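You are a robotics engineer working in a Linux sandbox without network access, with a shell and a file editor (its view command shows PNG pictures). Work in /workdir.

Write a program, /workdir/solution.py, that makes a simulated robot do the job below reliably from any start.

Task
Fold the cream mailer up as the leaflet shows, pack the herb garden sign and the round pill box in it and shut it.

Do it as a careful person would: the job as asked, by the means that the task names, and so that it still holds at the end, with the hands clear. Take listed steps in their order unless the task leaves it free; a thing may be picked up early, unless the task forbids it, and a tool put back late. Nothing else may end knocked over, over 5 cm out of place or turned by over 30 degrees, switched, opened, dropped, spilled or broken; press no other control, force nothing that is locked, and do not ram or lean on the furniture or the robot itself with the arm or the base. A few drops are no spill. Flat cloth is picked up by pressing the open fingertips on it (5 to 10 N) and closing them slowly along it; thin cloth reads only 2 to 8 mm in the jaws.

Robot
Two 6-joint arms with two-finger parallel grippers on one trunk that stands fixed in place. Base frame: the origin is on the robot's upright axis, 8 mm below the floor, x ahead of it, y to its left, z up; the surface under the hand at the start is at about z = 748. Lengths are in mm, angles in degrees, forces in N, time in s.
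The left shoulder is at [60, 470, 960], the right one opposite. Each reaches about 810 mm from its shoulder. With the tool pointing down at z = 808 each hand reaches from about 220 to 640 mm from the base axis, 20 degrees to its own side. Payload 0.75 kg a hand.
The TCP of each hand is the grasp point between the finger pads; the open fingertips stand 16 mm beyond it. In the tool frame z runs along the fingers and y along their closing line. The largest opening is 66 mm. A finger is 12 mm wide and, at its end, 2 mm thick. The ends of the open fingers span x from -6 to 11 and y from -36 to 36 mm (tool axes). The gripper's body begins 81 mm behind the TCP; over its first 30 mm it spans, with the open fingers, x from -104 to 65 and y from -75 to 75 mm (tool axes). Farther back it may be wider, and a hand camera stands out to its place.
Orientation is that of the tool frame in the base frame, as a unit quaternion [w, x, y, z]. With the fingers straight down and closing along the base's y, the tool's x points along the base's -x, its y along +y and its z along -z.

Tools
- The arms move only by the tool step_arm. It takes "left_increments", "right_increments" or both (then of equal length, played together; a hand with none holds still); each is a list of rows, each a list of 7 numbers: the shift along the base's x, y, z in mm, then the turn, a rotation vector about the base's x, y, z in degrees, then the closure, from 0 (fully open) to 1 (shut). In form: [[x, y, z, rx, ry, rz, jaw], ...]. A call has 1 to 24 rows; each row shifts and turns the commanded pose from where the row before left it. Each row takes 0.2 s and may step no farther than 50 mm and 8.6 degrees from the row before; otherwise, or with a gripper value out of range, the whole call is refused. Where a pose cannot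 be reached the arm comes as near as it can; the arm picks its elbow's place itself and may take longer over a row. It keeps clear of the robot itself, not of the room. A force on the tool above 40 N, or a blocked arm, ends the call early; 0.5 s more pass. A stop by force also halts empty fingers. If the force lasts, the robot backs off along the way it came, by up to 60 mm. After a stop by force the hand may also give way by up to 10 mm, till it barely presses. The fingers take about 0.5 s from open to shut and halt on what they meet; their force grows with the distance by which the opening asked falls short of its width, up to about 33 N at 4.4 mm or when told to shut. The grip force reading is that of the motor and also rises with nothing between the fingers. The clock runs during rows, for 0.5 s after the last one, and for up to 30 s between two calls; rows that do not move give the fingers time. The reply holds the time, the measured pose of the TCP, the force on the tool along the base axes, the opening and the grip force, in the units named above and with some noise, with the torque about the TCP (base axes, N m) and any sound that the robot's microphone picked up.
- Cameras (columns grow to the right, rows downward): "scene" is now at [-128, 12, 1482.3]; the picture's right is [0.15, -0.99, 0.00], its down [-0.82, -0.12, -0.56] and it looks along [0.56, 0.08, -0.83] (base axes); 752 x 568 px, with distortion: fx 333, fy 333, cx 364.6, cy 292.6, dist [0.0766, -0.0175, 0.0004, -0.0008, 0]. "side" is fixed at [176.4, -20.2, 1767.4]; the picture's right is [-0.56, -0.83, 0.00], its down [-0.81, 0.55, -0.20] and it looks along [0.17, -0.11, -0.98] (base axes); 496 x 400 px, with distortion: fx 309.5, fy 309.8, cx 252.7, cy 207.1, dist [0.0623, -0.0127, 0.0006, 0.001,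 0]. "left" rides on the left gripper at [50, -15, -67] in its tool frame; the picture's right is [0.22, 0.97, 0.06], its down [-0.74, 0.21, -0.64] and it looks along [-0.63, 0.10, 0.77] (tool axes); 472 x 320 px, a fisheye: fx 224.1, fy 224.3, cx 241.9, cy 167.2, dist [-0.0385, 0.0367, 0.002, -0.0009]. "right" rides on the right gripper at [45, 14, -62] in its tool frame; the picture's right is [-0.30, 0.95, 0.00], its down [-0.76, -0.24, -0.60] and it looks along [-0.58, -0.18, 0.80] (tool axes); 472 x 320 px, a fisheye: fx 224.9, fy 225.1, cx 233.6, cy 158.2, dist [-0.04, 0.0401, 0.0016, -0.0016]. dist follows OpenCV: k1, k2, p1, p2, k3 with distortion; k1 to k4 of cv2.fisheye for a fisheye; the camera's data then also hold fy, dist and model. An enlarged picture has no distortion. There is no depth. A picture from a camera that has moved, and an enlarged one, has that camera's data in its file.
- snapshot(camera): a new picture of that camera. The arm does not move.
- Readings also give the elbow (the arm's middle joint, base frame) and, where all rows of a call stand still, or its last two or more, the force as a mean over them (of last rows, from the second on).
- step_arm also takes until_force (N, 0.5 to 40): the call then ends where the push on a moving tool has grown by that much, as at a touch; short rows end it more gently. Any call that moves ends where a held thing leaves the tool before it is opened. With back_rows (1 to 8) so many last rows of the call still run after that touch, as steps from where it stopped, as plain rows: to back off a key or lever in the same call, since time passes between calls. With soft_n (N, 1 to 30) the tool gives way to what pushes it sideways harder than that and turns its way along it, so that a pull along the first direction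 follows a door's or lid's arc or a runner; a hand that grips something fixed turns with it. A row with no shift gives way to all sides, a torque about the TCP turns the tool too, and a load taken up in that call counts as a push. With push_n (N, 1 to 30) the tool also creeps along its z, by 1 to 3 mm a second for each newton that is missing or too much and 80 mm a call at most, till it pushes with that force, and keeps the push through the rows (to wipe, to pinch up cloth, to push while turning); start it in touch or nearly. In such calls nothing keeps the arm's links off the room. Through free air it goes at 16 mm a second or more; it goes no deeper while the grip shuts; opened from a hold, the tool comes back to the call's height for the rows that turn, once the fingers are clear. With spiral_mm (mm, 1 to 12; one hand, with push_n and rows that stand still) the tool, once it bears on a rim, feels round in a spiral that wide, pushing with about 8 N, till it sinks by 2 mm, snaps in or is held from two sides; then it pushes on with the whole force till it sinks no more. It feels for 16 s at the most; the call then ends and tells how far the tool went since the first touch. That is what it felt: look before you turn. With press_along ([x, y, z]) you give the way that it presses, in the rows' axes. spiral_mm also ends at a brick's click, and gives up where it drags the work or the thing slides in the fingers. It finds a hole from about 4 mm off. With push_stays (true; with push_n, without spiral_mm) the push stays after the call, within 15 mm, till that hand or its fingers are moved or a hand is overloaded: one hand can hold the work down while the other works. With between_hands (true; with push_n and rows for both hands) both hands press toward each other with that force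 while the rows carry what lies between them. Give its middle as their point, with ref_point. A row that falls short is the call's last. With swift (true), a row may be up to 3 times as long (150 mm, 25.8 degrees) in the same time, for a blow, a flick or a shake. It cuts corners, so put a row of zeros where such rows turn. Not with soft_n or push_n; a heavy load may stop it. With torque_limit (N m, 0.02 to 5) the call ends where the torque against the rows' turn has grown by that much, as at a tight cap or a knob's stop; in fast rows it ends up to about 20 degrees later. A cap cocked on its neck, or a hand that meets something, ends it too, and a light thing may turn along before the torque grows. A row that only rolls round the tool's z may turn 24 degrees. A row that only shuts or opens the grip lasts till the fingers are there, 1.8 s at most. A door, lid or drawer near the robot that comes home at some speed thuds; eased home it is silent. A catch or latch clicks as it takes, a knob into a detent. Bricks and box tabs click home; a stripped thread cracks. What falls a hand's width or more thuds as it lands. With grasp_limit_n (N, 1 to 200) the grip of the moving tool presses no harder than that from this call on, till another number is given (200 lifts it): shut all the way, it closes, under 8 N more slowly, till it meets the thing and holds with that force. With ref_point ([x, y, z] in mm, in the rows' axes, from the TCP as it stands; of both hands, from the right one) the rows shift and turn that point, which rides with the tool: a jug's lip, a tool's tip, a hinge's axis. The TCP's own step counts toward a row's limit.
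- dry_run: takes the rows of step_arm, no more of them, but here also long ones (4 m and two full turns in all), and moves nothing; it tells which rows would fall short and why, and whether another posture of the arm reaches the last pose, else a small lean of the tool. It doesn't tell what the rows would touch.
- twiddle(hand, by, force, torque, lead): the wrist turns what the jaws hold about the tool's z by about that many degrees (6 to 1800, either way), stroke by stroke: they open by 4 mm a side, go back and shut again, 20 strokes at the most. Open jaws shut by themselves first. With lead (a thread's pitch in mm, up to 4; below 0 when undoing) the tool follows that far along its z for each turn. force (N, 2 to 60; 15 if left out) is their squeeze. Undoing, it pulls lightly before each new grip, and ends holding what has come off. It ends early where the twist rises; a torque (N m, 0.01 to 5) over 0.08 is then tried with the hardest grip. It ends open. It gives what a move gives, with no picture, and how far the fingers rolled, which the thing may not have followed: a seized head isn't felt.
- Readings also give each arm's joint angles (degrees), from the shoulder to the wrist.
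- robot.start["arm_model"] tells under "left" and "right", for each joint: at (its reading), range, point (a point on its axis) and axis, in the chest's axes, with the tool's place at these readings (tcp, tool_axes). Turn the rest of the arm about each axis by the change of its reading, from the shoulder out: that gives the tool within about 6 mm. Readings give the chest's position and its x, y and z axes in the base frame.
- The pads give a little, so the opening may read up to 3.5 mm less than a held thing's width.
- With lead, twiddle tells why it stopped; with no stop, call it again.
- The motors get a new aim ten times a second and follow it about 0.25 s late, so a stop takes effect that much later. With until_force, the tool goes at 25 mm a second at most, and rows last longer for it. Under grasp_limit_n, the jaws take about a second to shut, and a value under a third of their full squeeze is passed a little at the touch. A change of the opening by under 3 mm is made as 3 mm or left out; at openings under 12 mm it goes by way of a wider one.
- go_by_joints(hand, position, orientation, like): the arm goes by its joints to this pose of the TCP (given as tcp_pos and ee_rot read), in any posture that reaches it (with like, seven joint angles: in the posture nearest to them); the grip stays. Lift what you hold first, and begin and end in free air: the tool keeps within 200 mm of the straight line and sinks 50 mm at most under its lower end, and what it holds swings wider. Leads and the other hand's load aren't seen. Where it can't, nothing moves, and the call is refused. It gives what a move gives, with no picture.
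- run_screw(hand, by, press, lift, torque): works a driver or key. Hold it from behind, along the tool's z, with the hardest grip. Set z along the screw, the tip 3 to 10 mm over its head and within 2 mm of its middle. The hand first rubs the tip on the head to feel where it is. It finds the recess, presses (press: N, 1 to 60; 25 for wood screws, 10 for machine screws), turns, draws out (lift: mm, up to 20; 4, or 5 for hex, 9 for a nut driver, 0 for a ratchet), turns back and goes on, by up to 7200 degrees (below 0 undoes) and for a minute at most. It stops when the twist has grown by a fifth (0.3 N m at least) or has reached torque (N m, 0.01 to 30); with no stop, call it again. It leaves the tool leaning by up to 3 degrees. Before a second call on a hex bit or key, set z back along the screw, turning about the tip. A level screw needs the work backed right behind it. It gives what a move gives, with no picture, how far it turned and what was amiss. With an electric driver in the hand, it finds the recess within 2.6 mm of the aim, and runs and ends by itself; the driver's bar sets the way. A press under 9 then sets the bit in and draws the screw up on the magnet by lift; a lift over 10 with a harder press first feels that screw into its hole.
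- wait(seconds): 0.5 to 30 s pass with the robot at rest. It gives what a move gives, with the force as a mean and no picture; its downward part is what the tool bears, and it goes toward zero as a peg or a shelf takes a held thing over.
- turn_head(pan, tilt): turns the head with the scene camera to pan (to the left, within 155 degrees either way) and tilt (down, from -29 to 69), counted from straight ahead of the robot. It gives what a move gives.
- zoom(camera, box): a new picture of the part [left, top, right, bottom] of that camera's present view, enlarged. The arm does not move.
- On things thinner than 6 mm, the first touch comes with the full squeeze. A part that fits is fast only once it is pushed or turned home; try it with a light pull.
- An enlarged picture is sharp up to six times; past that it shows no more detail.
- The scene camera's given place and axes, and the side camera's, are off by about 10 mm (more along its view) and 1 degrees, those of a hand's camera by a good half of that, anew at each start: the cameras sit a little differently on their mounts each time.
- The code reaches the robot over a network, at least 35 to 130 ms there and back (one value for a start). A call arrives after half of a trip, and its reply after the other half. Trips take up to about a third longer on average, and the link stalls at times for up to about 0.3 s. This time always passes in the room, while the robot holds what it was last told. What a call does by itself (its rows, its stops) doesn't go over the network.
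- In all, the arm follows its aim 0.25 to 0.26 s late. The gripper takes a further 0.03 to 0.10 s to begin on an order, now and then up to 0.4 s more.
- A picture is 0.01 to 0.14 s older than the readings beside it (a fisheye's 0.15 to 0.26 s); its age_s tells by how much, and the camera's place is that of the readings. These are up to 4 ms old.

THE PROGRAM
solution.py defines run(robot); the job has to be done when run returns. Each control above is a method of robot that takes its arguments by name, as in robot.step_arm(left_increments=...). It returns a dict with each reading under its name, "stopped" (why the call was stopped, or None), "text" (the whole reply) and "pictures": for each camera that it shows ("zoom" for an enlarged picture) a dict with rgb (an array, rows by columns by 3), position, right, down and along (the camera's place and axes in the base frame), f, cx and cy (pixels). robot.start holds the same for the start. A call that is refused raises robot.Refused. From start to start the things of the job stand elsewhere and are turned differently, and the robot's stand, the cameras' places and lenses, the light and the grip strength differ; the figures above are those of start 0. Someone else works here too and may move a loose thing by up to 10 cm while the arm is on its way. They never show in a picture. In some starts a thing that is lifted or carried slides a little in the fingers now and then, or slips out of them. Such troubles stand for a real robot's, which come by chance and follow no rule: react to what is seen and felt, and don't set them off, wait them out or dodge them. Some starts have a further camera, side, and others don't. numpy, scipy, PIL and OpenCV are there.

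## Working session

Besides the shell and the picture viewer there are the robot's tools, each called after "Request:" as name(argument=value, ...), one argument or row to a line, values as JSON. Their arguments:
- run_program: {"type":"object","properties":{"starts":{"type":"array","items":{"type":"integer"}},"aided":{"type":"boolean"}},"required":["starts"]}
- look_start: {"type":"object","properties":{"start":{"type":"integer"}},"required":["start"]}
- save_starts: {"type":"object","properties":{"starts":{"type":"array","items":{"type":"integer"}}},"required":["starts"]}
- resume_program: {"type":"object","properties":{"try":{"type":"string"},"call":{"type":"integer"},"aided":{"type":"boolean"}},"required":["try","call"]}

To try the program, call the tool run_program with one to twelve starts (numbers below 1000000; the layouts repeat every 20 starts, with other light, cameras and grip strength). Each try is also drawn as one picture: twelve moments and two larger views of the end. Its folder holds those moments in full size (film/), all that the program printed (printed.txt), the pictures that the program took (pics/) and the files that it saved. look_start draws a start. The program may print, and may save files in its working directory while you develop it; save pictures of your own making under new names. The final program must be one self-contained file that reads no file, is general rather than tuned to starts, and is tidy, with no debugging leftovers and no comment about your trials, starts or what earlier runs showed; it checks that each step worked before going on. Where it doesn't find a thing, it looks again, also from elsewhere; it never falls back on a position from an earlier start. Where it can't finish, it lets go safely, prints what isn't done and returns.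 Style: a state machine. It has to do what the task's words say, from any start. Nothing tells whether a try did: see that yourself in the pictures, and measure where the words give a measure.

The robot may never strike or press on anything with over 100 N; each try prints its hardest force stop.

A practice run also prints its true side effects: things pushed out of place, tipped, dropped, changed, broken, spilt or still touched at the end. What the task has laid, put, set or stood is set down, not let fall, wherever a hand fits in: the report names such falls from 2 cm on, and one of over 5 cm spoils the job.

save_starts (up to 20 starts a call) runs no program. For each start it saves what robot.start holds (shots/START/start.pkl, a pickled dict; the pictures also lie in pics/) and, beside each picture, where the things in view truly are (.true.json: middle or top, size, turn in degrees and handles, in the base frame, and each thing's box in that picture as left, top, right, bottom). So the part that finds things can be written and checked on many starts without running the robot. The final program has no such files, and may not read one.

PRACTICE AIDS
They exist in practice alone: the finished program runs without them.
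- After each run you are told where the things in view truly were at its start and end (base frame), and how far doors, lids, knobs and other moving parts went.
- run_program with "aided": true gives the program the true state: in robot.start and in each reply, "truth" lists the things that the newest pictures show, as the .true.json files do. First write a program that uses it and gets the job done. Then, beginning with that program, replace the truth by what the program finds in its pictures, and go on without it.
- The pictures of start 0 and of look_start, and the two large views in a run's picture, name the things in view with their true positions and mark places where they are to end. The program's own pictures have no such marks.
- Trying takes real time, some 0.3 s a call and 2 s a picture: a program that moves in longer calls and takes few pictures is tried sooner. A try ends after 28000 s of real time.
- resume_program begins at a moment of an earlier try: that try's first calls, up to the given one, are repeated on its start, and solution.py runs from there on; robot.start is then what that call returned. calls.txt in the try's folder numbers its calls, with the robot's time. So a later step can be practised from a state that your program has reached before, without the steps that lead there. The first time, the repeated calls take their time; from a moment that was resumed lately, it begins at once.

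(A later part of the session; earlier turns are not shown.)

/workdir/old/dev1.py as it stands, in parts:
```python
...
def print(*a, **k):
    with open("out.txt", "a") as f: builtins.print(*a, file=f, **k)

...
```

Request:
run_program(
  starts=[200,201,202,203,204,205,206,207,208,209],
  aided=false,
)

```text
start 200: the program ran to its end; ended at 658 s after 369 calls; force stops 0; side effects: none; picture: runs/078_start200/film.png
truly, at the start (base frame, mm): cream mailer middle [312.0, -114.0, 749.0], turned -87.0 degrees; herb garden sign middle [484.0, -354.0, 756.0], turned -8.0 degrees; cream mailer inside top [316.0, -114.0, 751.0], turned -87.0 degrees; round pill box middle [296.0, 233.0, 756.0], turned -1.0 degrees; cream mailer left wall top middle [304.0, 39.0, 749.0], turned to 0.0 degrees (shut 90.0, open 0.0); cream mailer left inner wall middle [302.0, 72.0, 749.0], turned to 0.0 degrees (shut 90.0, open 0.0); cream mailer left outer wall middle [306.0, 5.0, 749.0], turned to -0.0 degrees (shut 90.0, open 0.0); cream mailer left back ear middle [389.0, -1.0, 749.0], turned to 0.0 degrees (shut 90.0, open 0.0); cream mailer left front ear middle [223.0, -10.0, 749.0], turned to -0.0 degrees (shut 90.0, open 0.0); cream mailer right outer wall middle [318.0, -233.0, 749.0], turned to -0.0 degrees (shut 90.0, open 0.0); cream mailer right wall top middle [319.0, -267.0, 749.0], turned to 0.0 degrees (shut 90.0, open 0.0); cream mailer left lid wing middle [474.0, -6.0, 749.0], turned to 0.0 degrees (shut 90.0, open 0.0); cream mailer right back ear middle [400.0, -218.0, 749.0], turned to 0.0 degrees (shut 90.0, open 0.0); cream mailer right inner wall middle [321.0, -300.0, 749.0], turned to 0.0 degrees (shut 90.0, open 0.0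); cream mailer back wall middle [396.0, -110.0, 749.0], turned to -0.0 degrees (shut 90.0, open 0.0); cream mailer right front ear middle [234.0, -227.0, 749.0], turned to -0.0 degrees (shut 90.0, open 0.0)
truly, at the end (base frame, mm): cream mailer middle [377.0, -26.0, 749.0], turned -94.0 degrees; herb garden sign middle [383.0, -61.0, 759.0], turned -2.0 degrees; cream mailer inside top [381.0, -26.0, 751.0], turned -94.0 degrees; round pill box middle [384.0, 3.0, 759.0], turned -66.0 degrees; cream mailer right wall top middle [371.0, -111.0, 811.0], turned to 85.6 degrees (shut 90.0, open 0.0); cream mailer left wall top middle [382.0, 59.0, 811.0], turned to 80.4 degrees (shut 90.0, open 0.0); cream mailer right outer wall middle [371.0, -114.0, 780.0], turned to 89.6 degrees (shut 90.0, open 0.0); cream mailer right inner wall middle [371.0, -107.0, 781.0], turned to 93.7 degrees (shut 90.0, open 0.0); cream mailer right lid wing middle [373.0, -103.0, 786.0], turned to 89.9 degrees (shut 90.0, open 0.0); cream mailer right front ear middle [341.0, -109.0, 779.0], turned to 89.5 degrees (shut 90.0, open 0.0); cream mailer left outer wall middle [382.0, 63.0, 780.0], turned to 89.6 degrees (shut 90.0, open 0.0); cream mailer left front ear middle [351.0, 61.0, 779.0], turned to 89.5 degrees (shut 90.0, open 0.0); cream mailer left inner wall middle [382.0, 56.0, 782.0], turned to 98.8 degrees (shut 90.0, open 0.0); cream mailer left lid wing middle [382.0, 51.0, 786.0], turned to 91.0 degrees (shut 90.0, open 0.0); cream mailer left back ear middle [412.0, 57.0, 778.0], turned to 89.5 degrees (shut 90.0, open 0.0); cream mailer lid middle [377.0, -26.0, 808.0], turned to 91.3 degrees (shut 90.0, open 0.0)
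truly, parts that move: cream mailer left wall top turns from 90 (shut) to 0 (open) degrees: 0 at the start, -0.3 to 100.2 on the way, 80.4 at the end; cream mailer left inner wall turns from 90 (shut) to 0 (open) degrees: 0 at the start, 0 to 109.7 on the way, 98.8 at the end; cream mailer left outer wall turns from 90 (shut) to 0 (open) degrees: -0 at the start, -4.6 to 90.4 on the way, 89.6 at the end; cream mailer left back ear turns from 90 (shut) to 0 (open) degrees: 0 at the start, -10.6 to 170.3 on the way, 89.5 at the end; cream mailer left front ear turns from 90 (shut) to 0 (open) degrees: -0 at the start, -5.2 to 163.9 on the way, 89.5 at the end; cream mailer right outer wall turns from 90 (shut) to 0 (open) degrees: -0 at the start, -0 to 93.4 on the way, 89.6 at the end; cream mailer right wall top turns from 90 (shut) to 0 (open) degrees: 0 at the start, 0 to 101.3 on the way, 85.6 at the end; cream mailer left lid wing turns from 90 (shut) to 0 (open) degrees: 0 at the start, 0 to 172 on the way, 91 at the end
The mailer is folded, packed and shut.

start 201: the program ran to its end; ended at 668 s after 383 calls; force stops 0; side effects: none; picture: runs/078_start201/film.png
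truly, at the start (base frame, mm): cream mailer middle [327.0, 98.0, 747.0], turned -82.0 degrees; herb garden sign middle [393.0, -237.0, 754.0], turned 133.0 degrees; cream mailer inside top [331.0, 99.0, 749.0], turned -82.0 degrees; round pill box middle [349.0, 385.0, 754.0], turned -35.0 degrees; cream mailer right front ear middle [260.0, -21.0, 747.0], turned to -0.0 degrees (shut 90.0, open 0.0); cream mailer right outer wall middle [343.0, -20.0, 747.0], turned to -0.0 degrees (shut 90.0, open 0.0); cream mailer right wall top middle [348.0, -53.0, 747.0], turned to 0.0 degrees (shut 90.0, open 0.0); cream mailer right inner wall middle [353.0, -86.0, 747.0], turned to 0.0 degrees (shut 90.0, open 0.0); cream mailer front wall middle [243.0, 86.0, 747.0], turned to 0.0 degrees (shut 90.0, open 0.0); cream mailer right back ear middle [424.0, 2.0, 747.0], turned to 0.0 degrees (shut 90.0, open 0.0); cream mailer back wall middle [411.0, 110.0, 747.0], turned to -0.0 degrees (shut 90.0, open 0.0); cream mailer left wall top middle [305.0, 249.0, 747.0], turned to 0.0 degrees (shut 90.0, open 0.0); cream mailer left inner wall middle [301.0, 282.0, 747.0], turned to 0.0 degrees (shut 90.0, open 0.0); cream mailer left outer wall middle [310.0, 216.0, 747.0], turned to -0.0 degrees (shut 90.0, open 0.0); cream mailer left back ear middle [394.0, 217.0, 747.0], turned to 0.0 degrees (shut 90.0, open 0.0); cream mailer left front ear middle [229.0, 194.0, 747.0], turned to -0.0 degrees (shut 90.0, open 0.0)
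truly, at the end (base frame, mm): cream mailer middle [394.0, -27.0, 747.0], turned -90.0 degrees; herb garden sign middle [398.0, -58.0, 757.0], turned 180.0 degrees; round pill box middle [400.0, 6.0, 757.0], turned -118.0 degrees; cream mailer right wall top middle [394.0, -112.0, 809.0], turned to 80.1 degrees (shut 90.0, open 0.0); cream mailer left wall top middle [395.0, 59.0, 809.0], turned to 79.9 degrees (shut 90.0, open 0.0); cream mailer right outer wall middle [394.0, -115.0, 778.0], turned to 89.6 degrees (shut 90.0, open 0.0); cream mailer left outer wall middle [395.0, 62.0, 778.0], turned to 89.6 degrees (shut 90.0, open 0.0); cream mailer right front ear middle [363.0, -112.0, 777.0], turned to 89.5 degrees (shut 90.0, open 0.0); cream mailer right inner wall middle [394.0, -108.0, 780.0], turned to 99.1 degrees (shut 90.0, open 0.0); cream mailer left front ear middle [364.0, 59.0, 777.0], turned to 89.5 degrees (shut 90.0, open 0.0); cream mailer right lid wing middle [395.0, -104.0, 784.0], turned to 89.4 degrees (shut 90.0, open 0.0); cream mailer left inner wall middle [395.0, 55.0, 780.0], turned to 99.3 degrees (shut 90.0, open 0.0); cream mailer left lid wing middle [396.0, 50.0, 784.0], turned to 90.0 degrees (shut 90.0, open 0.0); cream mailer right back ear middle [423.0, -112.0, 776.0], turned to 89.5 degrees (shut 90.0, open 0.0); cream mailer left back ear middle [424.0, 58.0, 776.0], turned to 89.5 degrees (shut 90.0, open 0.0); cream mailer lid middle [395.0, -27.0, 806.0], turned to 91.3 degrees (shut 90.0, open 0.0)
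truly, parts that move: cream mailer right front ear turns from 90 (shut) to 0 (open) degrees: -0 at the start, -5.6 to 162.8 on the way, 89.5 at the end; cream mailer right outer wall turns from 90 (shut) to 0 (open) degrees: -0 at the start, -0 to 93.8 on the way, 89.6 at the end; cream mailer right wall top turns from 90 (shut) to 0 (open) degrees: 0 at the start, 0 to 98 on the way, 80.1 at the end; cream mailer right inner wall turns from 90 (shut) to 0 (open) degrees: 0 at the start, 0 to 109.7 on the way, 99.1 at the end; cream mailer front wall turns from 90 (shut) to 0 (open) degrees: 0 at the start, 0 to 140.8 on the way, 89.2 at the end; cream mailer right back ear turns from 90 (shut) to 0 (open) degrees: 0 at the start, -10.2 to 167.1 on the way, 89.5 at the end; cream mailer back wall turns from 90 (shut) to 0 (open) degrees: -0 at the start, -0 to 142.8 on the way, 91.2 at the end; cream mailer left wall top turns from 90 (shut) to 0 (open) degrees: 0 at the start, -0.3 to 100.7 on the way, 79.9 at the end
The mailer is folded, packed and shut.

start 202: the program ran to its end; ended at 708 s after 418 calls; force stops 0; side effects: none; picture: runs/078_start202/film.png
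truly, at the start (base frame, mm): cream mailer middle [334.0, -67.0, 738.0], turned -89.0 degrees; herb garden sign middle [341.0, 222.0, 745.0], turned 158.0 degrees; cream mailer inside top [338.0, -67.0, 740.0], turned -89.0 degrees; round pill box middle [309.0, -355.0, 745.0], turned -82.0 degrees; cream mailer right inner wall middle [337.0, -253.0, 738.0], turned to 0.0 degrees (shut 90.0, open 0.0); cream mailer right wall top middle [337.0, -220.0, 738.0], turned to 0.0 degrees (shut 90.0, open 0.0); cream mailer left front ear middle [249.0, 40.0, 738.0], turned to -0.0 degrees (shut 90.0, open 0.0); cream mailer right back ear middle [419.0, -174.0, 738.0], turned to 0.0 degrees (shut 90.0, open 0.0); cream mailer left outer wall middle [332.0, 52.0, 738.0], turned to -0.0 degrees (shut 90.0, open 0.0); cream mailer left wall top middle [331.0, 86.0, 738.0], turned to 0.0 degrees (shut 90.0, open 0.0); cream mailer right lid wing middle [504.0, -163.0, 738.0], turned to 0.0 degrees (shut 90.0, open 0.0); cream mailer left inner wall middle [331.0, 119.0, 738.0], turned to 0.0 degrees (shut 90.0, open 0.0); cream mailer front wall middle [250.0, -68.0, 738.0], turned to 0.0 degrees (shut 90.0, open 0.0); cream mailer right outer wall middle [336.0, -186.0, 738.0], turned to -0.0 degrees (shut 90.0, open 0.0); cream mailer left back ear middle [415.0, 43.0, 738.0], turned to 0.0 degrees (shut 90.0, open 0.0); cream mailer back wall middle [419.0, -65.0, 738.0], turned to -0.0 degrees (shut 90.0, open 0.0)
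truly, at the end (base frame, mm): cream mailer middle [402.0, -42.0, 738.0], turned -92.0 degrees; herb garden sign middle [409.0, -9.0, 748.0], turned -3.0 degrees; cream mailer inside top [406.0, -42.0, 740.0], turned -92.0 degrees; round pill box middle [407.0, -73.0, 748.0], turned -6.0 degrees; cream mailer right wall top middle [399.0, -127.0, 800.0], turned to 86.2 degrees (shut 90.0, open 0.0); cream mailer right outer wall middle [399.0, -130.0, 769.0], turned to 89.6 degrees (shut 90.0, open 0.0); cream mailer right front ear middle [368.0, -126.0, 768.0], turned to 89.5 degrees (shut 90.0, open 0.0); cream mailer right inner wall middle [399.0, -123.0, 770.0], turned to 93.1 degrees (shut 90.0, open 0.0); cream mailer right lid wing middle [400.0, -119.0, 775.0], turned to 89.7 degrees (shut 90.0, open 0.0); cream mailer right back ear middle [428.0, -128.0, 767.0], turned to 89.5 degrees (shut 90.0, open 0.0); cream mailer left wall top middle [405.0, 44.0, 800.0], turned to 80.8 degrees (shut 90.0, open 0.0); cream mailer left outer wall middle [405.0, 47.0, 769.0], turned to 89.6 degrees (shut 90.0, open 0.0); cream mailer left front ear middle [374.0, 45.0, 768.0], turned to 89.5 degrees (shut 90.0, open 0.0); cream mailer left inner wall middle [405.0, 40.0, 771.0], turned to 98.5 degrees (shut 90.0, open 0.0); cream mailer left lid wing middle [406.0, 34.0, 775.0], turned to 92.9 degrees (shut 90.0, open 0.0); cream mailer left back ear middle [435.0, 42.0, 767.0], turned to 89.5 degrees (shut 90.0, open 0.0)
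truly, parts that move: cream mailer right inner wall turns from 90 (shut) to 0 (open) degrees: 0 at the start, 0 to 110.8 on the way, 93.1 at the end; cream mailer right wall top turns from 90 (shut) to 0 (open) degrees: 0 at the start, 0 to 97.6 on the way, 86.2 at the end; cream mailer left front ear turns from 90 (shut) to 0 (open) degrees: -0 at the start, -5.6 to 163.6 on the way, 89.5 at the end; cream mailer right back ear turns from 90 (shut) to 0 (open) degrees: 0 at the start, -9.4 to 168.2 on the way, 89.5 at the end; cream mailer left outer wall turns from 90 (shut) to 0 (open) degrees: -0 at the start, -4.2 to 90.4 on the way, 89.6 at the end; cream mailer left wall top turns from 90 (shut) to 0 (open) degrees: 0 at the start, -0.3 to 101.1 on the way, 80.8 at the end; cream mailer right lid wing turns from 90 (shut) to 0 (open) degrees: 0 at the start, -1 to 172 on the way, 89.7 at the end; cream mailer left inner wall turns from 90 (shut) to 0 (open) degrees: 0 at the start, 0 to 108.8 on the way, 98.5 at the end
The mailer is folded, packed and shut.

start 203: the program ran to its end; ended at 819 s after 497 calls; force stops 1, the hardest at 40 N; side effects: none; picture: runs/078_start203/film.png
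truly, at the start (base frame, mm): cream mailer middle [374.0, 68.0, 744.0], turned -78.0 degrees; herb garden sign middle [464.0, -240.0, 751.0], turned -119.0 degrees; cream mailer inside top [378.0, 69.0, 745.0], turned -78.0 degrees; round pill box middle [532.0, 322.0, 751.0], turned 115.0 degrees; cream mailer right front ear middle [316.0, -56.0, 744.0], turned to -0.0 degrees (shut 90.0, open 0.0); cream mailer right inner wall middle [413.0, -114.0, 744.0], turned to 0.0 degrees (shut 90.0, open 0.0); cream mailer right wall top middle [406.0, -82.0, 744.0], turned to 0.0 degrees (shut 90.0, open 0.0); cream mailer right outer wall middle [399.0, -49.0, 744.0], turned to -0.0 degrees (shut 90.0, open 0.0); cream mailer front wall middle [292.0, 50.0, 744.0], turned to 0.0 degrees (shut 90.0, open 0.0); cream mailer left inner wall middle [335.0, 250.0, 744.0], turned to 0.0 degrees (shut 90.0, open 0.0); cream mailer right back ear middle [478.0, -21.0, 744.0], turned to 0.0 degrees (shut 90.0, open 0.0); cream mailer left wall top middle [342.0, 217.0, 744.0], turned to 0.0 degrees (shut 90.0, open 0.0); cream mailer left back ear middle [433.0, 191.0, 744.0], turned to 0.0 degrees (shut 90.0, open 0.0); cream mailer left outer wall middle [349.0, 184.0, 744.0], turned to -0.0 degrees (shut 90.0, open 0.0); cream mailer left lid wing middle [518.0, 200.0, 744.0], turned to 0.0 degrees (shut 90.0, open 0.0); cream mailer left front ear middle [270.0, 157.0, 744.0], turned to -0.0 degrees (shut 90.0, open 0.0)
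truly, at the end (base frame, mm): cream mailer middle [422.0, -25.0, 744.0], turned -90.0 degrees; herb garden sign middle [430.0, -61.0, 754.0], turned 3.0 degrees; cream mailer inside top [426.0, -25.0, 745.0], turned -90.0 degrees; round pill box middle [430.0, 6.0, 754.0], turned 34.0 degrees; cream mailer right wall top middle [421.0, -110.0, 805.0], turned to 85.7 degrees (shut 90.0, open 0.0); cream mailer left wall top middle [423.0, 61.0, 805.0], turned to 80.7 degrees (shut 90.0, open 0.0); cream mailer right front ear middle [391.0, -109.0, 773.0], turned to 89.5 degrees (shut 90.0, open 0.0); cream mailer right outer wall middle [421.0, -113.0, 774.0], turned to 89.6 degrees (shut 90.0, open 0.0); cream mailer left front ear middle [392.0, 61.0, 773.0], turned to 89.5 degrees (shut 90.0, open 0.0); cream mailer left outer wall middle [423.0, 64.0, 774.0], turned to 89.6 degrees (shut 90.0, open 0.0); cream mailer right inner wall middle [421.0, -106.0, 775.0], turned to 93.6 degrees (shut 90.0, open 0.0); cream mailer right lid wing middle [422.0, -101.0, 780.0], turned to 92.1 degrees (shut 90.0, open 0.0); cream mailer left inner wall middle [423.0, 57.0, 776.0], turned to 98.6 degrees (shut 90.0, open 0.0); cream mailer left lid wing middle [424.0, 52.0, 780.0], turned to 91.6 degrees (shut 90.0, open 0.0); cream mailer right back ear middle [451.0, -110.0, 772.0], turned to 89.5 degrees (shut 90.0, open 0.0); cream mailer left back ear middle [452.0, 60.0, 772.0], turned to 89.5 degrees (shut 90.0, open 0.0)
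truly, parts that move: cream mailer right front ear turns from 90 (shut) to 0 (open) degrees: -0 at the start, -6.4 to 165.2 on the way, 89.5 at the end; cream mailer right inner wall turns from 90 (shut) to 0 (open) degrees: 0 at the start, 0 to 109.8 on the way, 93.6 at the end; cream mailer right wall top turns from 90 (shut) to 0 (open) degrees: 0 at the start, 0 to 92.8 on the way, 85.7 at the end; cream mailer right outer wall turns from 90 (shut) to 0 (open) degrees: -0 at the start, -0 to 94 on the way, 89.6 at the end; cream mailer front wall turns from 90 (shut) to 0 (open) degrees: 0 at the start, 0 to 141.3 on the way, 89.2 at the end; cream mailer left inner wall turns from 90 (shut) to 0 (open) degrees: 0 at the start, 0 to 109.7 on the way, 98.6 at the end; cream mailer right back ear turns from 90 (shut) to 0 (open) degrees: 0 at the start, -9.5 to 168.2 on the way, 89.5 at the end; cream mailer left wall top turns from 90 (shut) to 0 (open) degrees: 0 at the start, -0.3 to 99.3 on the way, 80.7 at the end
Could not roll the right side wall: stopped in row 7 (right hand): the force on the tool passed its limit at 40 N (the readings are from after the stop); the commanded pose is now the measured one.
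Could not roll the right side wall: the front and back walls do not stand upright.
Could not roll the right side wall: the front and back walls do not stand upright.
The mailer is folded, packed and shut.

start 204: the program ran to its end; ended at 690 s after 409 calls; force stops 0; side effects: none; picture: runs/078_start204/film.png
truly, at the start (base frame, mm): cream mailer middle [295.0, -36.0, 746.0], turned -76.0 degrees; herb garden sign middle [317.0, -338.0, 753.0], turned -151.0 degrees; cream mailer inside top [299.0, -35.0, 748.0], turned -76.0 degrees; round pill box middle [447.0, 217.0, 753.0], turned 14.0 degrees; cream mailer left back ear middle [350.0, 89.0, 746.0], turned to 0.0 degrees (shut 90.0, open 0.0); cream mailer left outer wall middle [267.0, 80.0, 746.0], turned to -0.0 degrees (shut 90.0, open 0.0); cream mailer left wall top middle [259.0, 113.0, 746.0], turned to 0.0 degrees (shut 90.0, open 0.0); cream mailer left lid wing middle [434.0, 100.0, 746.0], turned to 0.0 degrees (shut 90.0, open 0.0); cream mailer left inner wall middle [251.0, 145.0, 746.0], turned to 0.0 degrees (shut 90.0, open 0.0); cream mailer back wall middle [377.0, -16.0, 746.0], turned to -0.0 degrees (shut 90.0, open 0.0); cream mailer lid middle [458.0, 4.0, 746.0], turned to -0.0 degrees (shut 90.0, open 0.0); cream mailer left front ear middle [189.0, 50.0, 746.0], turned to -0.0 degrees (shut 90.0, open 0.0); cream mailer right inner wall middle [339.0, -217.0, 746.0], turned to 0.0 degrees (shut 90.0, open 0.0); cream mailer right wall top middle [331.0, -184.0, 746.0], turned to 0.0 degrees (shut 90.0, open 0.0); cream mailer front wall middle [213.0, -56.0, 746.0], turned to 0.0 degrees (shut 90.0, open 0.0); cream mailer right outer wall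 middle [323.0, -152.0, 746.0], turned to -0.0 degrees (shut 90.0, open 0.0)
truly, at the end (base frame, mm): cream mailer middle [394.0, -25.0, 746.0], turned -91.0 degrees; herb garden sign middle [397.0, -58.0, 756.0], turned -1.0 degrees; cream mailer inside top [398.0, -25.0, 748.0], turned -91.0 degrees; round pill box middle [400.0, 7.0, 756.0], turned -26.0 degrees; cream mailer right wall top middle [392.0, -110.0, 808.0], turned to 86.1 degrees (shut 90.0, open 0.0); cream mailer left wall top middle [396.0, 60.0, 808.0], turned to 80.6 degrees (shut 90.0, open 0.0); cream mailer right outer wall middle [392.0, -114.0, 777.0], turned to 89.6 degrees (shut 90.0, open 0.0); cream mailer right front ear middle [362.0, -109.0, 776.0], turned to 89.5 degrees (shut 90.0, open 0.0); cream mailer right inner wall middle [392.0, -106.0, 778.0], turned to 93.2 degrees (shut 90.0, open 0.0); cream mailer right lid wing middle [393.0, -102.0, 783.0], turned to 89.4 degrees (shut 90.0, open 0.0); cream mailer left outer wall middle [396.0, 63.0, 777.0], turned to 89.6 degrees (shut 90.0, open 0.0); cream mailer right back ear middle [422.0, -111.0, 775.0], turned to 89.5 degrees (shut 90.0, open 0.0); cream mailer left front ear middle [366.0, 61.0, 776.0], turned to 89.5 degrees (shut 90.0, open 0.0); cream mailer left inner wall middle [396.0, 56.0, 778.0], turned to 98.6 degrees (shut 90.0, open 0.0); cream mailer left lid wing middle [397.0, 52.0, 783.0], turned to 89.7 degrees (shut 90.0, open 0.0); cream mailer left back ear middle [426.0, 59.0, 775.0], turned to 89.5 degrees (shut 90.0, open 0.0)
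truly, parts that move: cream mailer left back ear turns from 90 (shut) to 0 (open) degrees: 0 at the start, -10.5 to 170.2 on the way, 89.5 at the end; cream mailer left outer wall turns from 90 (shut) to 0 (open) degrees: -0 at the start, -2.4 to 90.4 on the way, 89.6 at the end; cream mailer left wall top turns from 90 (shut) to 0 (open) degrees: 0 at the start, -0.3 to 99.1 on the way, 80.6 at the end; cream mailer left lid wing turns from 90 (shut) to 0 (open) degrees: 0 at the start, 0 to 172 on the way, 89.7 at the end; cream mailer left inner wall turns from 90 (shut) to 0 (open) degrees: 0 at the start, 0 to 110.1 on the way, 98.6 at the end; cream mailer back wall turns from 90 (shut) to 0 (open) degrees: -0 at the start, -0 to 142.9 on the way, 91.2 at the end; cream mailer lid turns from 90 (shut) to 0 (open) degrees: -0 at the start, -1.7 to 91.3 on the way, 91.3 at the end; cream mailer left front ear turns from 90 (shut) to 0 (open) degrees: -0 at the start, -7.8 to 162 on the way, 89.5 at the end
Could not pack the sign and the pill box: the round pill box is not in the fingers.
The mailer is folded, packed and shut.

start 205: the program ran to its end; ended at 693 s after 409 calls; force stops 1, the hardest at 40 N; side effects: none; picture: runs/078_start205/film.png
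truly, at the start (base frame, mm): cream mailer middle [348.0, 54.0, 742.0], turned -86.0 degrees; herb garden sign middle [432.0, -274.0, 748.0], turned 37.0 degrees; cream mailer inside top [352.0, 54.0, 744.0], turned -86.0 degrees; round pill box middle [316.0, 391.0, 750.0], turned 17.0 degrees; cream mailer right front ear middle [272.0, -60.0, 742.0], turned to -0.0 degrees (shut 90.0, open 0.0); cream mailer right outer wall middle [356.0, -65.0, 742.0], turned to -0.0 degrees (shut 90.0, open 0.0); cream mailer right wall top middle [358.0, -99.0, 742.0], turned to 0.0 degrees (shut 90.0, open 0.0); cream mailer right inner wall middle [361.0, -132.0, 742.0], turned to 0.0 degrees (shut 90.0, open 0.0); cream mailer front wall middle [264.0, 48.0, 742.0], turned to -0.0 degrees (shut 90.0, open 0.0); cream mailer left outer wall middle [340.0, 173.0, 742.0], turned to -0.0 degrees (shut 90.0, open 0.0); cream mailer left wall top middle [337.0, 206.0, 742.0], turned to 0.0 degrees (shut 90.0, open 0.0); cream mailer left front ear middle [258.0, 157.0, 742.0], turned to -0.0 degrees (shut 90.0, open 0.0); cream mailer left inner wall middle [335.0, 240.0, 742.0], turned to 0.0 degrees (shut 90.0, open 0.0); cream mailer right back ear middle [438.0, -49.0, 742.0], turned to 0.0 degrees (shut 90.0, open 0.0); cream mailer left back ear middle [423.0, 168.0, 742.0], turned to 0.0 degrees (shut 90.0, open 0.0); cream mailer back wall middle [432.0, 60.0, 742.0], turned to -0.0 degrees (shut 90.0, open 0.0)
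truly, at the end (base frame, mm): cream mailer middle [396.0, -27.0, 742.0], turned -91.0 degrees; herb garden sign middle [399.0, -59.0, 751.0], turned 180.0 degrees; cream mailer inside top [400.0, -27.0, 744.0], turned -91.0 degrees; round pill box middle [398.0, 4.0, 753.0], turned -63.0 degrees; cream mailer right wall top middle [394.0, -113.0, 804.0], turned to 80.4 degrees (shut 90.0, open 0.0); cream mailer left wall top middle [397.0, 58.0, 804.0], turned to 80.3 degrees (shut 90.0, open 0.0); cream mailer right outer wall middle [394.0, -116.0, 773.0], turned to 89.6 degrees (shut 90.0, open 0.0); cream mailer left outer wall middle [397.0, 61.0, 773.0], turned to 89.6 degrees (shut 90.0, open 0.0); cream mailer left front ear middle [366.0, 58.0, 772.0], turned to 89.5 degrees (shut 90.0, open 0.0); cream mailer right front ear middle [364.0, -112.0, 772.0], turned to 89.5 degrees (shut 90.0, open 0.0); cream mailer right inner wall middle [394.0, -109.0, 775.0], turned to 98.8 degrees (shut 90.0, open 0.0); cream mailer left inner wall middle [397.0, 54.0, 775.0], turned to 98.9 degrees (shut 90.0, open 0.0); cream mailer right lid wing middle [395.0, -104.0, 779.0], turned to 91.1 degrees (shut 90.0, open 0.0); cream mailer right back ear middle [424.0, -113.0, 771.0], turned to 89.5 degrees (shut 90.0, open 0.0); cream mailer left lid wing middle [397.0, 49.0, 779.0], turned to 92.3 degrees (shut 90.0, open 0.0); cream mailer left back ear middle [426.0, 57.0, 771.0], turned to 89.5 degrees (shut 90.0, open 0.0)
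truly, parts that move: cream mailer right front ear turns from 90 (shut) to 0 (open) degrees: -0 at the start, -5.4 to 161.8 on the way, 89.5 at the end; cream mailer right outer wall turns from 90 (shut) to 0 (open) degrees: -0 at the start, -0 to 92.4 on the way, 89.6 at the end; cream mailer right wall top turns from 90 (shut) to 0 (open) degrees: 0 at the start, -0.2 to 99.1 on the way, 80.4 at the end; cream mailer right inner wall turns from 90 (shut) to 0 (open) degrees: 0 at the start, 0 to 109.9 on the way, 98.8 at the end; cream mailer front wall turns from 90 (shut) to 0 (open) degrees: -0 at the start, -0 to 140.9 on the way, 89.2 at the end; cream mailer left outer wall turns from 90 (shut) to 0 (open) degrees: -0 at the start, -3.1 to 90.4 on the way, 89.6 at the end; cream mailer left wall top turns from 90 (shut) to 0 (open) degrees: 0 at the start, -0.3 to 99.3 on the way, 80.3 at the end; cream mailer left front ear turns from 90 (shut) to 0 (open) degrees: -0 at the start, -5.4 to 159.9 on the way, 89.5 at the end
Could not fold the front wall up: stopped in row 2 (left hand): the force on the tool passed its limit at 40 N (the readings are from after the stop); the commanded pose is now the measured one.
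The mailer is folded, packed and shut.

start 206: the program ran to its end; ended at 653 s after 375 calls; force stops 0; side effects: none; picture: runs/078_start206/film.png
truly, at the start (base frame, mm): cream mailer middle [364.0, 24.0, 747.0], turned -91.0 degrees; herb garden sign middle [541.0, -395.0, 753.0], turned -17.0 degrees; cream mailer inside top [368.0, 24.0, 748.0], turned -91.0 degrees; round pill box middle [308.0, 339.0, 753.0], turned 50.0 degrees; cream mailer left wall top middle [366.0, 177.0, 747.0], turned to 0.0 degrees (shut 90.0, open 0.0); cream mailer left inner wall middle [367.0, 210.0, 747.0], turned to 0.0 degrees (shut 90.0, open 0.0); cream mailer left outer wall middle [366.0, 143.0, 747.0], turned to -0.0 degrees (shut 90.0, open 0.0); cream mailer left back ear middle [449.0, 131.0, 747.0], turned to 0.0 degrees (shut 90.0, open 0.0); cream mailer right wall top middle [362.0, -129.0, 747.0], turned to 0.0 degrees (shut 90.0, open 0.0); cream mailer right outer wall middle [362.0, -95.0, 747.0], turned to -0.0 degrees (shut 90.0, open 0.0); cream mailer left front ear middle [283.0, 134.0, 747.0], turned to -0.0 degrees (shut 90.0, open 0.0); cream mailer right inner wall middle [361.0, -162.0, 747.0], turned to 0.0 degrees (shut 90.0, open 0.0); cream mailer right front ear middle [279.0, -83.0, 747.0], turned to -0.0 degrees (shut 90.0, open 0.0); cream mailer right back ear middle [446.0, -86.0, 747.0], turned to 0.0 degrees (shut 90.0, open 0.0); cream mailer left lid wing middle [533.0, 121.0, 747.0], turned to 0.0 degrees (shut 90.0, open 0.0); cream mailer back wall middle [449.0, 23.0, 747.0], turned to -0.0 degrees (shut 90.0, open 0.0)
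truly, at the end (base frame, mm): cream mailer middle [397.0, -25.0, 747.0], turned -93.0 degrees; herb garden sign middle [404.0, -56.0, 756.0], turned -3.0 degrees; cream mailer inside top [401.0, -25.0, 748.0], turned -93.0 degrees; round pill box middle [404.0, 7.0, 756.0], turned -33.0 degrees; cream mailer left wall top middle [402.0, 61.0, 808.0], turned to 80.1 degrees (shut 90.0, open 0.0); cream mailer right wall top middle [393.0, -110.0, 807.0], turned to 92.9 degrees (shut 90.0, open 0.0); cream mailer left outer wall middle [403.0, 64.0, 777.0], turned to 89.6 degrees (shut 90.0, open 0.0); cream mailer right outer wall middle [392.0, -113.0, 777.0], turned to 89.6 degrees (shut 90.0, open 0.0); cream mailer left front ear middle [372.0, 62.0, 776.0], turned to 89.5 degrees (shut 90.0, open 0.0); cream mailer left inner wall middle [402.0, 57.0, 779.0], turned to 99.1 degrees (shut 90.0, open 0.0); cream mailer right front ear middle [362.0, -108.0, 776.0], turned to 89.5 degrees (shut 90.0, open 0.0); cream mailer left lid wing middle [403.0, 52.0, 783.0], turned to 90.0 degrees (shut 90.0, open 0.0); cream mailer right inner wall middle [393.0, -106.0, 777.0], turned to 86.4 degrees (shut 90.0, open 0.0); cream mailer right lid wing middle [394.0, -101.0, 783.0], turned to 90.9 degrees (shut 90.0, open 0.0); cream mailer right back ear middle [422.0, -111.0, 775.0], turned to 89.5 degrees (shut 90.0, open 0.0); cream mailer left back ear middle [432.0, 59.0, 775.0], turned to 89.5 degrees (shut 90.0, open 0.0)
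truly, parts that move: cream mailer left wall top turns from 90 (shut) to 0 (open) degrees: 0 at the start, -0.3 to 98.1 on the way, 80.1 at the end; cream mailer left inner wall turns from 90 (shut) to 0 (open) degrees: 0 at the start, 0 to 110 on the way, 99.1 at the end; cream mailer left outer wall turns from 90 (shut) to 0 (open) degrees: -0 at the start, -3.4 to 90.4 on the way, 89.6 at the end; cream mailer left back ear turns from 90 (shut) to 0 (open) degrees: 0 at the start, -9.5 to 168.4 on the way, 89.5 at the end; cream mailer right wall top turns from 90 (shut) to 0 (open) degrees: 0 at the start, -0.2 to 98.2 on the way, 92.9 at the end; cream mailer right outer wall turns from 90 (shut) to 0 (open) degrees: -0 at the start, -0 to 94.6 on the way, 89.6 at the end; cream mailer left front ear turns from 90 (shut) to 0 (open) degrees: -0 at the start, -5 to 162 on the way, 89.5 at the end; cream mailer right inner wall turns from 90 (shut) to 0 (open) degrees: 0 at the start, 0 to 109.6 on the way, 86.4 at the end
The mailer is folded, packed and shut.

start 207: the program ran to its end; ended at 729 s after 411 calls; force stops 0; side effects: none; picture: runs/078_start207/film.png
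truly, at the start (base frame, mm): cream mailer middle [231.0, -102.0, 739.0], turned -90.0 degrees; herb garden sign middle [241.0, -360.0, 745.0], turned 136.0 degrees; cream mailer inside top [235.0, -102.0, 740.0], turned -90.0 degrees; round pill box middle [318.0, 206.0, 746.0], turned 26.0 degrees; cream mailer left back ear middle [314.0, 6.0, 739.0], turned to 0.0 degrees (shut 90.0, open 0.0); cream mailer left outer wall middle [231.0, 17.0, 739.0], turned to -0.0 degrees (shut 90.0, open 0.0); cream mailer left wall top middle [231.0, 50.0, 739.0], turned to 0.0 degrees (shut 90.0, open 0.0); cream mailer left inner wall middle [231.0, 84.0, 739.0], turned to 0.0 degrees (shut 90.0, open 0.0); cream mailer right lid wing middle [399.0, -201.0, 739.0], turned to 0.0 degrees (shut 90.0, open 0.0); cream mailer left lid wing middle [399.0, -3.0, 739.0], turned to 0.0 degrees (shut 90.0, open 0.0); cream mailer back wall middle [316.0, -102.0, 739.0], turned to -0.0 degrees (shut 90.0, open 0.0); cream mailer right back ear middle [315.0, -211.0, 739.0], turned to 0.0 degrees (shut 90.0, open 0.0); cream mailer left front ear middle [148.0, 6.0, 739.0], turned to -0.0 degrees (shut 90.0, open 0.0); cream mailer right inner wall middle [232.0, -289.0, 739.0], turned to 0.0 degrees (shut 90.0, open 0.0); cream mailer lid middle [399.0, -102.0, 739.0], turned to -0.0 degrees (shut 90.0, open 0.0); cream mailer right wall top middle [232.0, -255.0, 739.0], turned to 0.0 degrees (shut 90.0, open 0.0)
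truly, at the end (base frame, mm): cream mailer middle [400.0, -21.0, 739.0], turned -89.0 degrees; herb garden sign middle [403.0, -53.0, 748.0], turned 1.0 degrees; cream mailer inside top [404.0, -21.0, 740.0], turned -89.0 degrees; round pill box middle [406.0, 10.0, 749.0], turned -111.0 degrees; cream mailer left wall top middle [399.0, 64.0, 801.0], turned to 80.5 degrees (shut 90.0, open 0.0); cream mailer right wall top middle [401.0, -106.0, 800.0], turned to 93.2 degrees (shut 90.0, open 0.0); cream mailer left outer wall middle [399.0, 67.0, 770.0], turned to 89.6 degrees (shut 90.0, open 0.0); cream mailer right outer wall middle [401.0, -110.0, 770.0], turned to 89.6 degrees (shut 90.0, open 0.0); cream mailer left front ear middle [368.0, 63.0, 768.0], turned to 89.5 degrees (shut 90.0, open 0.0); cream mailer right front ear middle [371.0, -107.0, 768.0], turned to 89.5 degrees (shut 90.0, open 0.0); cream mailer left inner wall middle [399.0, 60.0, 771.0], turned to 98.7 degrees (shut 90.0, open 0.0); cream mailer left lid wing middle [400.0, 55.0, 775.0], turned to 91.4 degrees (shut 90.0, open 0.0); cream mailer right inner wall middle [401.0, -103.0, 770.0], turned to 86.1 degrees (shut 90.0, open 0.0); cream mailer right lid wing middle [402.0, -98.0, 775.0], turned to 89.7 degrees (shut 90.0, open 0.0); cream mailer left back ear middle [428.0, 64.0, 768.0], turned to 89.5 degrees (shut 90.0, open 0.0); cream mailer right back ear middle [431.0, -106.0, 768.0], turned to 89.5 degrees (shut 90.0, open 0.0)
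truly, parts that move: cream mailer left back ear turns from 90 (shut) to 0 (open) degrees: 0 at the start, -9.1 to 170.2 on the way, 89.5 at the end; cream mailer left outer wall turns from 90 (shut) to 0 (open) degrees: -0 at the start, -5.9 to 90.4 on the way, 89.6 at the end; cream mailer left wall top turns from 90 (shut) to 0 (open) degrees: 0 at the start, -0.3 to 100.7 on the way, 80.5 at the end; cream mailer left inner wall turns from 90 (shut) to 0 (open) degrees: 0 at the start, 0 to 109.7 on the way, 98.7 at the end; cream mailer right lid wing turns from 90 (shut) to 0 (open) degrees: 0 at the start, 0 to 172 on the way, 89.7 at the end; cream mailer left lid wing turns from 90 (shut) to 0 (open) degrees: 0 at the start, 0 to 172 on the way, 91.4 at the end; cream mailer back wall turns from 90 (shut) to 0 (open) degrees: -0 at the start, -0 to 142.3 on the way, 91.2 at the end; cream mailer right back ear turns from 90 (shut) to 0 (open) degrees: 0 at the start, -9.1 to 168.6 on the way, 89.5 at the end
The mailer is folded, packed and shut.

start 208: the program ran to its end; ended at 657 s after 385 calls; force stops 0; side effects: none; picture: runs/078_start208/film.png
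truly, at the start (base frame, mm): cream mailer middle [330.0, 90.0, 740.0], turned -78.0 degrees; herb garden sign middle [333.0, -326.0, 747.0], turned -92.0 degrees; cream mailer inside top [334.0, 91.0, 741.0], turned -78.0 degrees; round pill box middle [467.0, 314.0, 747.0], turned 60.0 degrees; cream mailer right inner wall middle [370.0, -92.0, 740.0], turned to 0.0 degrees (shut 90.0, open 0.0); cream mailer right wall top middle [363.0, -59.0, 740.0], turned to 0.0 degrees (shut 90.0, open 0.0); cream mailer right outer wall middle [355.0, -26.0, 740.0], turned to -0.0 degrees (shut 90.0, open 0.0); cream mailer right front ear middle [272.0, -34.0, 740.0], turned to -0.0 degrees (shut 90.0, open 0.0); cream mailer left lid wing middle [473.0, 223.0, 740.0], turned to 0.0 degrees (shut 90.0, open 0.0); cream mailer right back ear middle [434.0, 2.0, 740.0], turned to 0.0 degrees (shut 90.0, open 0.0); cream mailer left back ear middle [389.0, 214.0, 740.0], turned to 0.0 degrees (shut 90.0, open 0.0); cream mailer front wall middle [248.0, 72.0, 740.0], turned to 0.0 degrees (shut 90.0, open 0.0); cream mailer left inner wall middle [291.0, 272.0, 740.0], turned to 0.0 degrees (shut 90.0, open 0.0); cream mailer left wall top middle [298.0, 240.0, 740.0], turned to 0.0 degrees (shut 90.0, open 0.0); cream mailer right lid wing middle [515.0, 29.0, 740.0], turned to 0.0 degrees (shut 90.0, open 0.0); cream mailer lid middle [494.0, 126.0, 740.0], turned to -0.0 degrees (shut 90.0, open 0.0)
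truly, at the end (base frame, mm): cream mailer middle [381.0, -29.0, 740.0], turned -93.0 degrees; herb garden sign middle [387.0, -62.0, 750.0], turned -2.0 degrees; cream mailer inside top [385.0, -29.0, 741.0], turned -93.0 degrees; round pill box middle [389.0, 0.0, 750.0], turned -23.0 degrees; cream mailer right wall top middle [377.0, -114.0, 801.0], turned to 85.8 degrees (shut 90.0, open 0.0); cream mailer left wall top middle [385.0, 56.0, 802.0], turned to 80.5 degrees (shut 90.0, open 0.0); cream mailer right outer wall middle [377.0, -117.0, 771.0], turned to 89.6 degrees (shut 90.0, open 0.0); cream mailer left outer wall middle [386.0, 59.0, 771.0], turned to 89.6 degrees (shut 90.0, open 0.0); cream mailer right back ear middle [407.0, -115.0, 769.0], turned to 89.5 degrees (shut 90.0, open 0.0); cream mailer right inner wall middle [378.0, -110.0, 772.0], turned to 93.5 degrees (shut 90.0, open 0.0); cream mailer right lid wing middle [379.0, -106.0, 776.0], turned to 89.5 degrees (shut 90.0, open 0.0); cream mailer right front ear middle [347.0, -113.0, 769.0], turned to 89.5 degrees (shut 90.0, open 0.0); cream mailer left front ear middle [355.0, 57.0, 769.0], turned to 89.5 degrees (shut 90.0, open 0.0); cream mailer left inner wall middle [385.0, 52.0, 772.0], turned to 98.7 degrees (shut 90.0, open 0.0); cream mailer left lid wing middle [386.0, 47.0, 776.0], turned to 91.5 degrees (shut 90.0, open 0.0); cream mailer left back ear middle [415.0, 55.0, 769.0], turned to 89.5 degrees (shut 90.0, open 0.0)
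truly, parts that move: cream mailer right inner wall turns from 90 (shut) to 0 (open) degrees: 0 at the start, 0 to 107.9 on the way, 93.5 at the end; cream mailer right wall top turns from 90 (shut) to 0 (open) degrees: 0 at the start, -0.5 to 98.7 on the way, 85.8 at the end; cream mailer right outer wall turns from 90 (shut) to 0 (open) degrees: -0 at the start, -0 to 93.3 on the way, 89.6 at the end; cream mailer right front ear turns from 90 (shut) to 0 (open) degrees: -0 at the start, -5.8 to 163.9 on the way, 89.5 at the end; cream mailer left lid wing turns from 90 (shut) to 0 (open) degrees: 0 at the start, 0 to 172 on the way, 91.5 at the end; cream mailer right back ear turns from 90 (shut) to 0 (open) degrees: 0 at the start, -9.6 to 167.2 on the way, 89.5 at the end; cream mailer left back ear turns from 90 (shut) to 0 (open) degrees: 0 at the start, -9.6 to 168.3 on the way, 89.5 at the end; cream mailer front wall turns from 90 (shut) to 0 (open) degrees: 0 at the start, 0 to 141 on the way, 89.2 at the end
The mailer is folded, packed and shut.

start 209: the program ran to its end; ended at 679 s after 395 calls; force stops 0; side effects: none; picture: runs/078_start209/film.png
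truly, at the start (base frame, mm): cream mailer middle [368.0, -142.0, 751.0], turned -110.0 degrees; herb garden sign middle [341.0, -405.0, 758.0], turned -99.0 degrees; cream mailer inside top [371.0, -143.0, 753.0], turned -110.0 degrees; round pill box middle [490.0, 153.0, 759.0], turned -146.0 degrees; cream mailer left front ear middle [326.0, -12.0, 751.0], turned to -0.0 degrees (shut 90.0, open 0.0); cream mailer left wall top middle [419.0, 2.0, 751.0], turned to 0.0 degrees (shut 90.0, open 0.0); cream mailer left inner wall middle [431.0, 33.0, 751.0], turned to 0.0 degrees (shut 90.0, open 0.0); cream mailer left outer wall middle [408.0, -30.0, 751.0], turned to -0.0 degrees (shut 90.0, open 0.0); cream mailer front wall middle [288.0, -114.0, 751.0], turned to 0.0 degrees (shut 90.0, open 0.0); cream mailer left back ear middle [483.0, -68.0, 751.0], turned to 0.0 degrees (shut 90.0, open 0.0); cream mailer right lid wing middle [492.0, -293.0, 751.0], turned to 0.0 degrees (shut 90.0, open 0.0); cream mailer right back ear middle [409.0, -273.0, 751.0], turned to 0.0 degrees (shut 90.0, open 0.0); cream mailer right inner wall middle [304.0, -317.0, 751.0], turned to 0.0 degrees (shut 90.0, open 0.0); cream mailer right wall top middle [316.0, -286.0, 751.0], turned to 0.0 degrees (shut 90.0, open 0.0); cream mailer right outer wall middle [327.0, -254.0, 751.0], turned to -0.0 degrees (shut 90.0, open 0.0); cream mailer back wall middle [447.0, -171.0, 751.0], turned to -0.0 degrees (shut 90.0, open 0.0)
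truly, at the end (base frame, mm): cream mailer middle [409.0, -28.0, 751.0], turned -90.0 degrees; herb garden sign middle [411.0, -62.0, 761.0], turned 1.0 degrees; cream mailer inside top [413.0, -28.0, 753.0], turned -90.0 degrees; round pill box middle [413.0, 3.0, 762.0], turned -167.0 degrees; cream mailer right wall top middle [409.0, -113.0, 813.0], turned to 86.8 degrees (shut 90.0, open 0.0); cream mailer left wall top middle [408.0, 57.0, 813.0], turned to 79.8 degrees (shut 90.0, open 0.0); cream mailer right outer wall middle [409.0, -116.0, 782.0], turned to 89.6 degrees (shut 90.0, open 0.0); cream mailer right front ear middle [378.0, -113.0, 781.0], turned to 89.5 degrees (shut 90.0, open 0.0); cream mailer right inner wall middle [409.0, -109.0, 783.0], turned to 92.5 degrees (shut 90.0, open 0.0); cream mailer right lid wing middle [410.0, -104.0, 788.0], turned to 91.1 degrees (shut 90.0, open 0.0); cream mailer right back ear middle [439.0, -113.0, 780.0], turned to 89.5 degrees (shut 90.0, open 0.0); cream mailer left outer wall middle [408.0, 61.0, 782.0], turned to 89.6 degrees (shut 90.0, open 0.0); cream mailer left front ear middle [377.0, 57.0, 781.0], turned to 89.5 degrees (shut 90.0, open 0.0); cream mailer left inner wall middle [408.0, 53.0, 784.0], turned to 99.4 degrees (shut 90.0, open 0.0); cream mailer left lid wing middle [409.0, 48.0, 788.0], turned to 93.8 degrees (shut 90.0, open 0.0); cream mailer left back ear middle [438.0, 57.0, 780.0], turned to 89.5 degrees (shut 90.0, open 0.0)
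truly, parts that move: cream mailer left front ear turns from 90 (shut) to 0 (open) degrees: -0 at the start, -6.2 to 162.9 on the way, 89.5 at the end; cream mailer left wall top turns from 90 (shut) to 0 (open) degrees: 0 at the start, -0.3 to 98.2 on the way, 79.8 at the end; cream mailer left inner wall turns from 90 (shut) to 0 (open) degrees: 0 at the start, 0 to 110.3 on the way, 99.4 at the end; cream mailer left outer wall turns from 90 (shut) to 0 (open) degrees: -0 at the start, -4.7 to 90.4 on the way, 89.6 at the end; cream mailer front wall turns from 90 (shut) to 0 (open) degrees: 0 at the start, 0 to 141.2 on the way, 89.2 at the end; cream mailer left back ear turns from 90 (shut) to 0 (open) degrees: 0 at the start, -8.7 to 171 on the way, 89.5 at the end; cream mailer right lid wing turns from 90 (shut) to 0 (open) degrees: 0 at the start, 0 to 172 on the way, 91.1 at the end; cream mailer right back ear turns from 90 (shut) to 0 (open) degrees: 0 at the start, -8.6 to 170 on the way, 89.5 at the end
The mailer is folded, packed and shut.
```

```bash
cd /workdir && cp solution.py old/final078.py; cp -r src old/src078; ls runs/078_start203 runs/078_start203/film; python3 - <<'E'
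import cv2
print(cv2.imread('/workdir/runs/078_start203/film.png').shape)
E
grep -n -i "stop" runs/078_start20[35]/calls.txt | cut -c1-250; head -5 runs/078_start203/calls.txt | cut -c1-300
```

```text
runs/078_start203:
calls.txt
film
film.png
pics
printed.txt
solution.py

runs/078_start203/film:
00_0s.png
01_36s.png
02_59s.png
03_97s.png
04_140s.png
05_201s.png
06_255s.png
07_354s.png
08_490s.png
09_642s.png
10_715s.png
11_819s.png
(1000, 1280, 3)
1 3.4 s step_arm
2 4.6 s turn_head
3 4.7 s snapshot
4 4.8 s zoom
5 9.6 s step_arm
```

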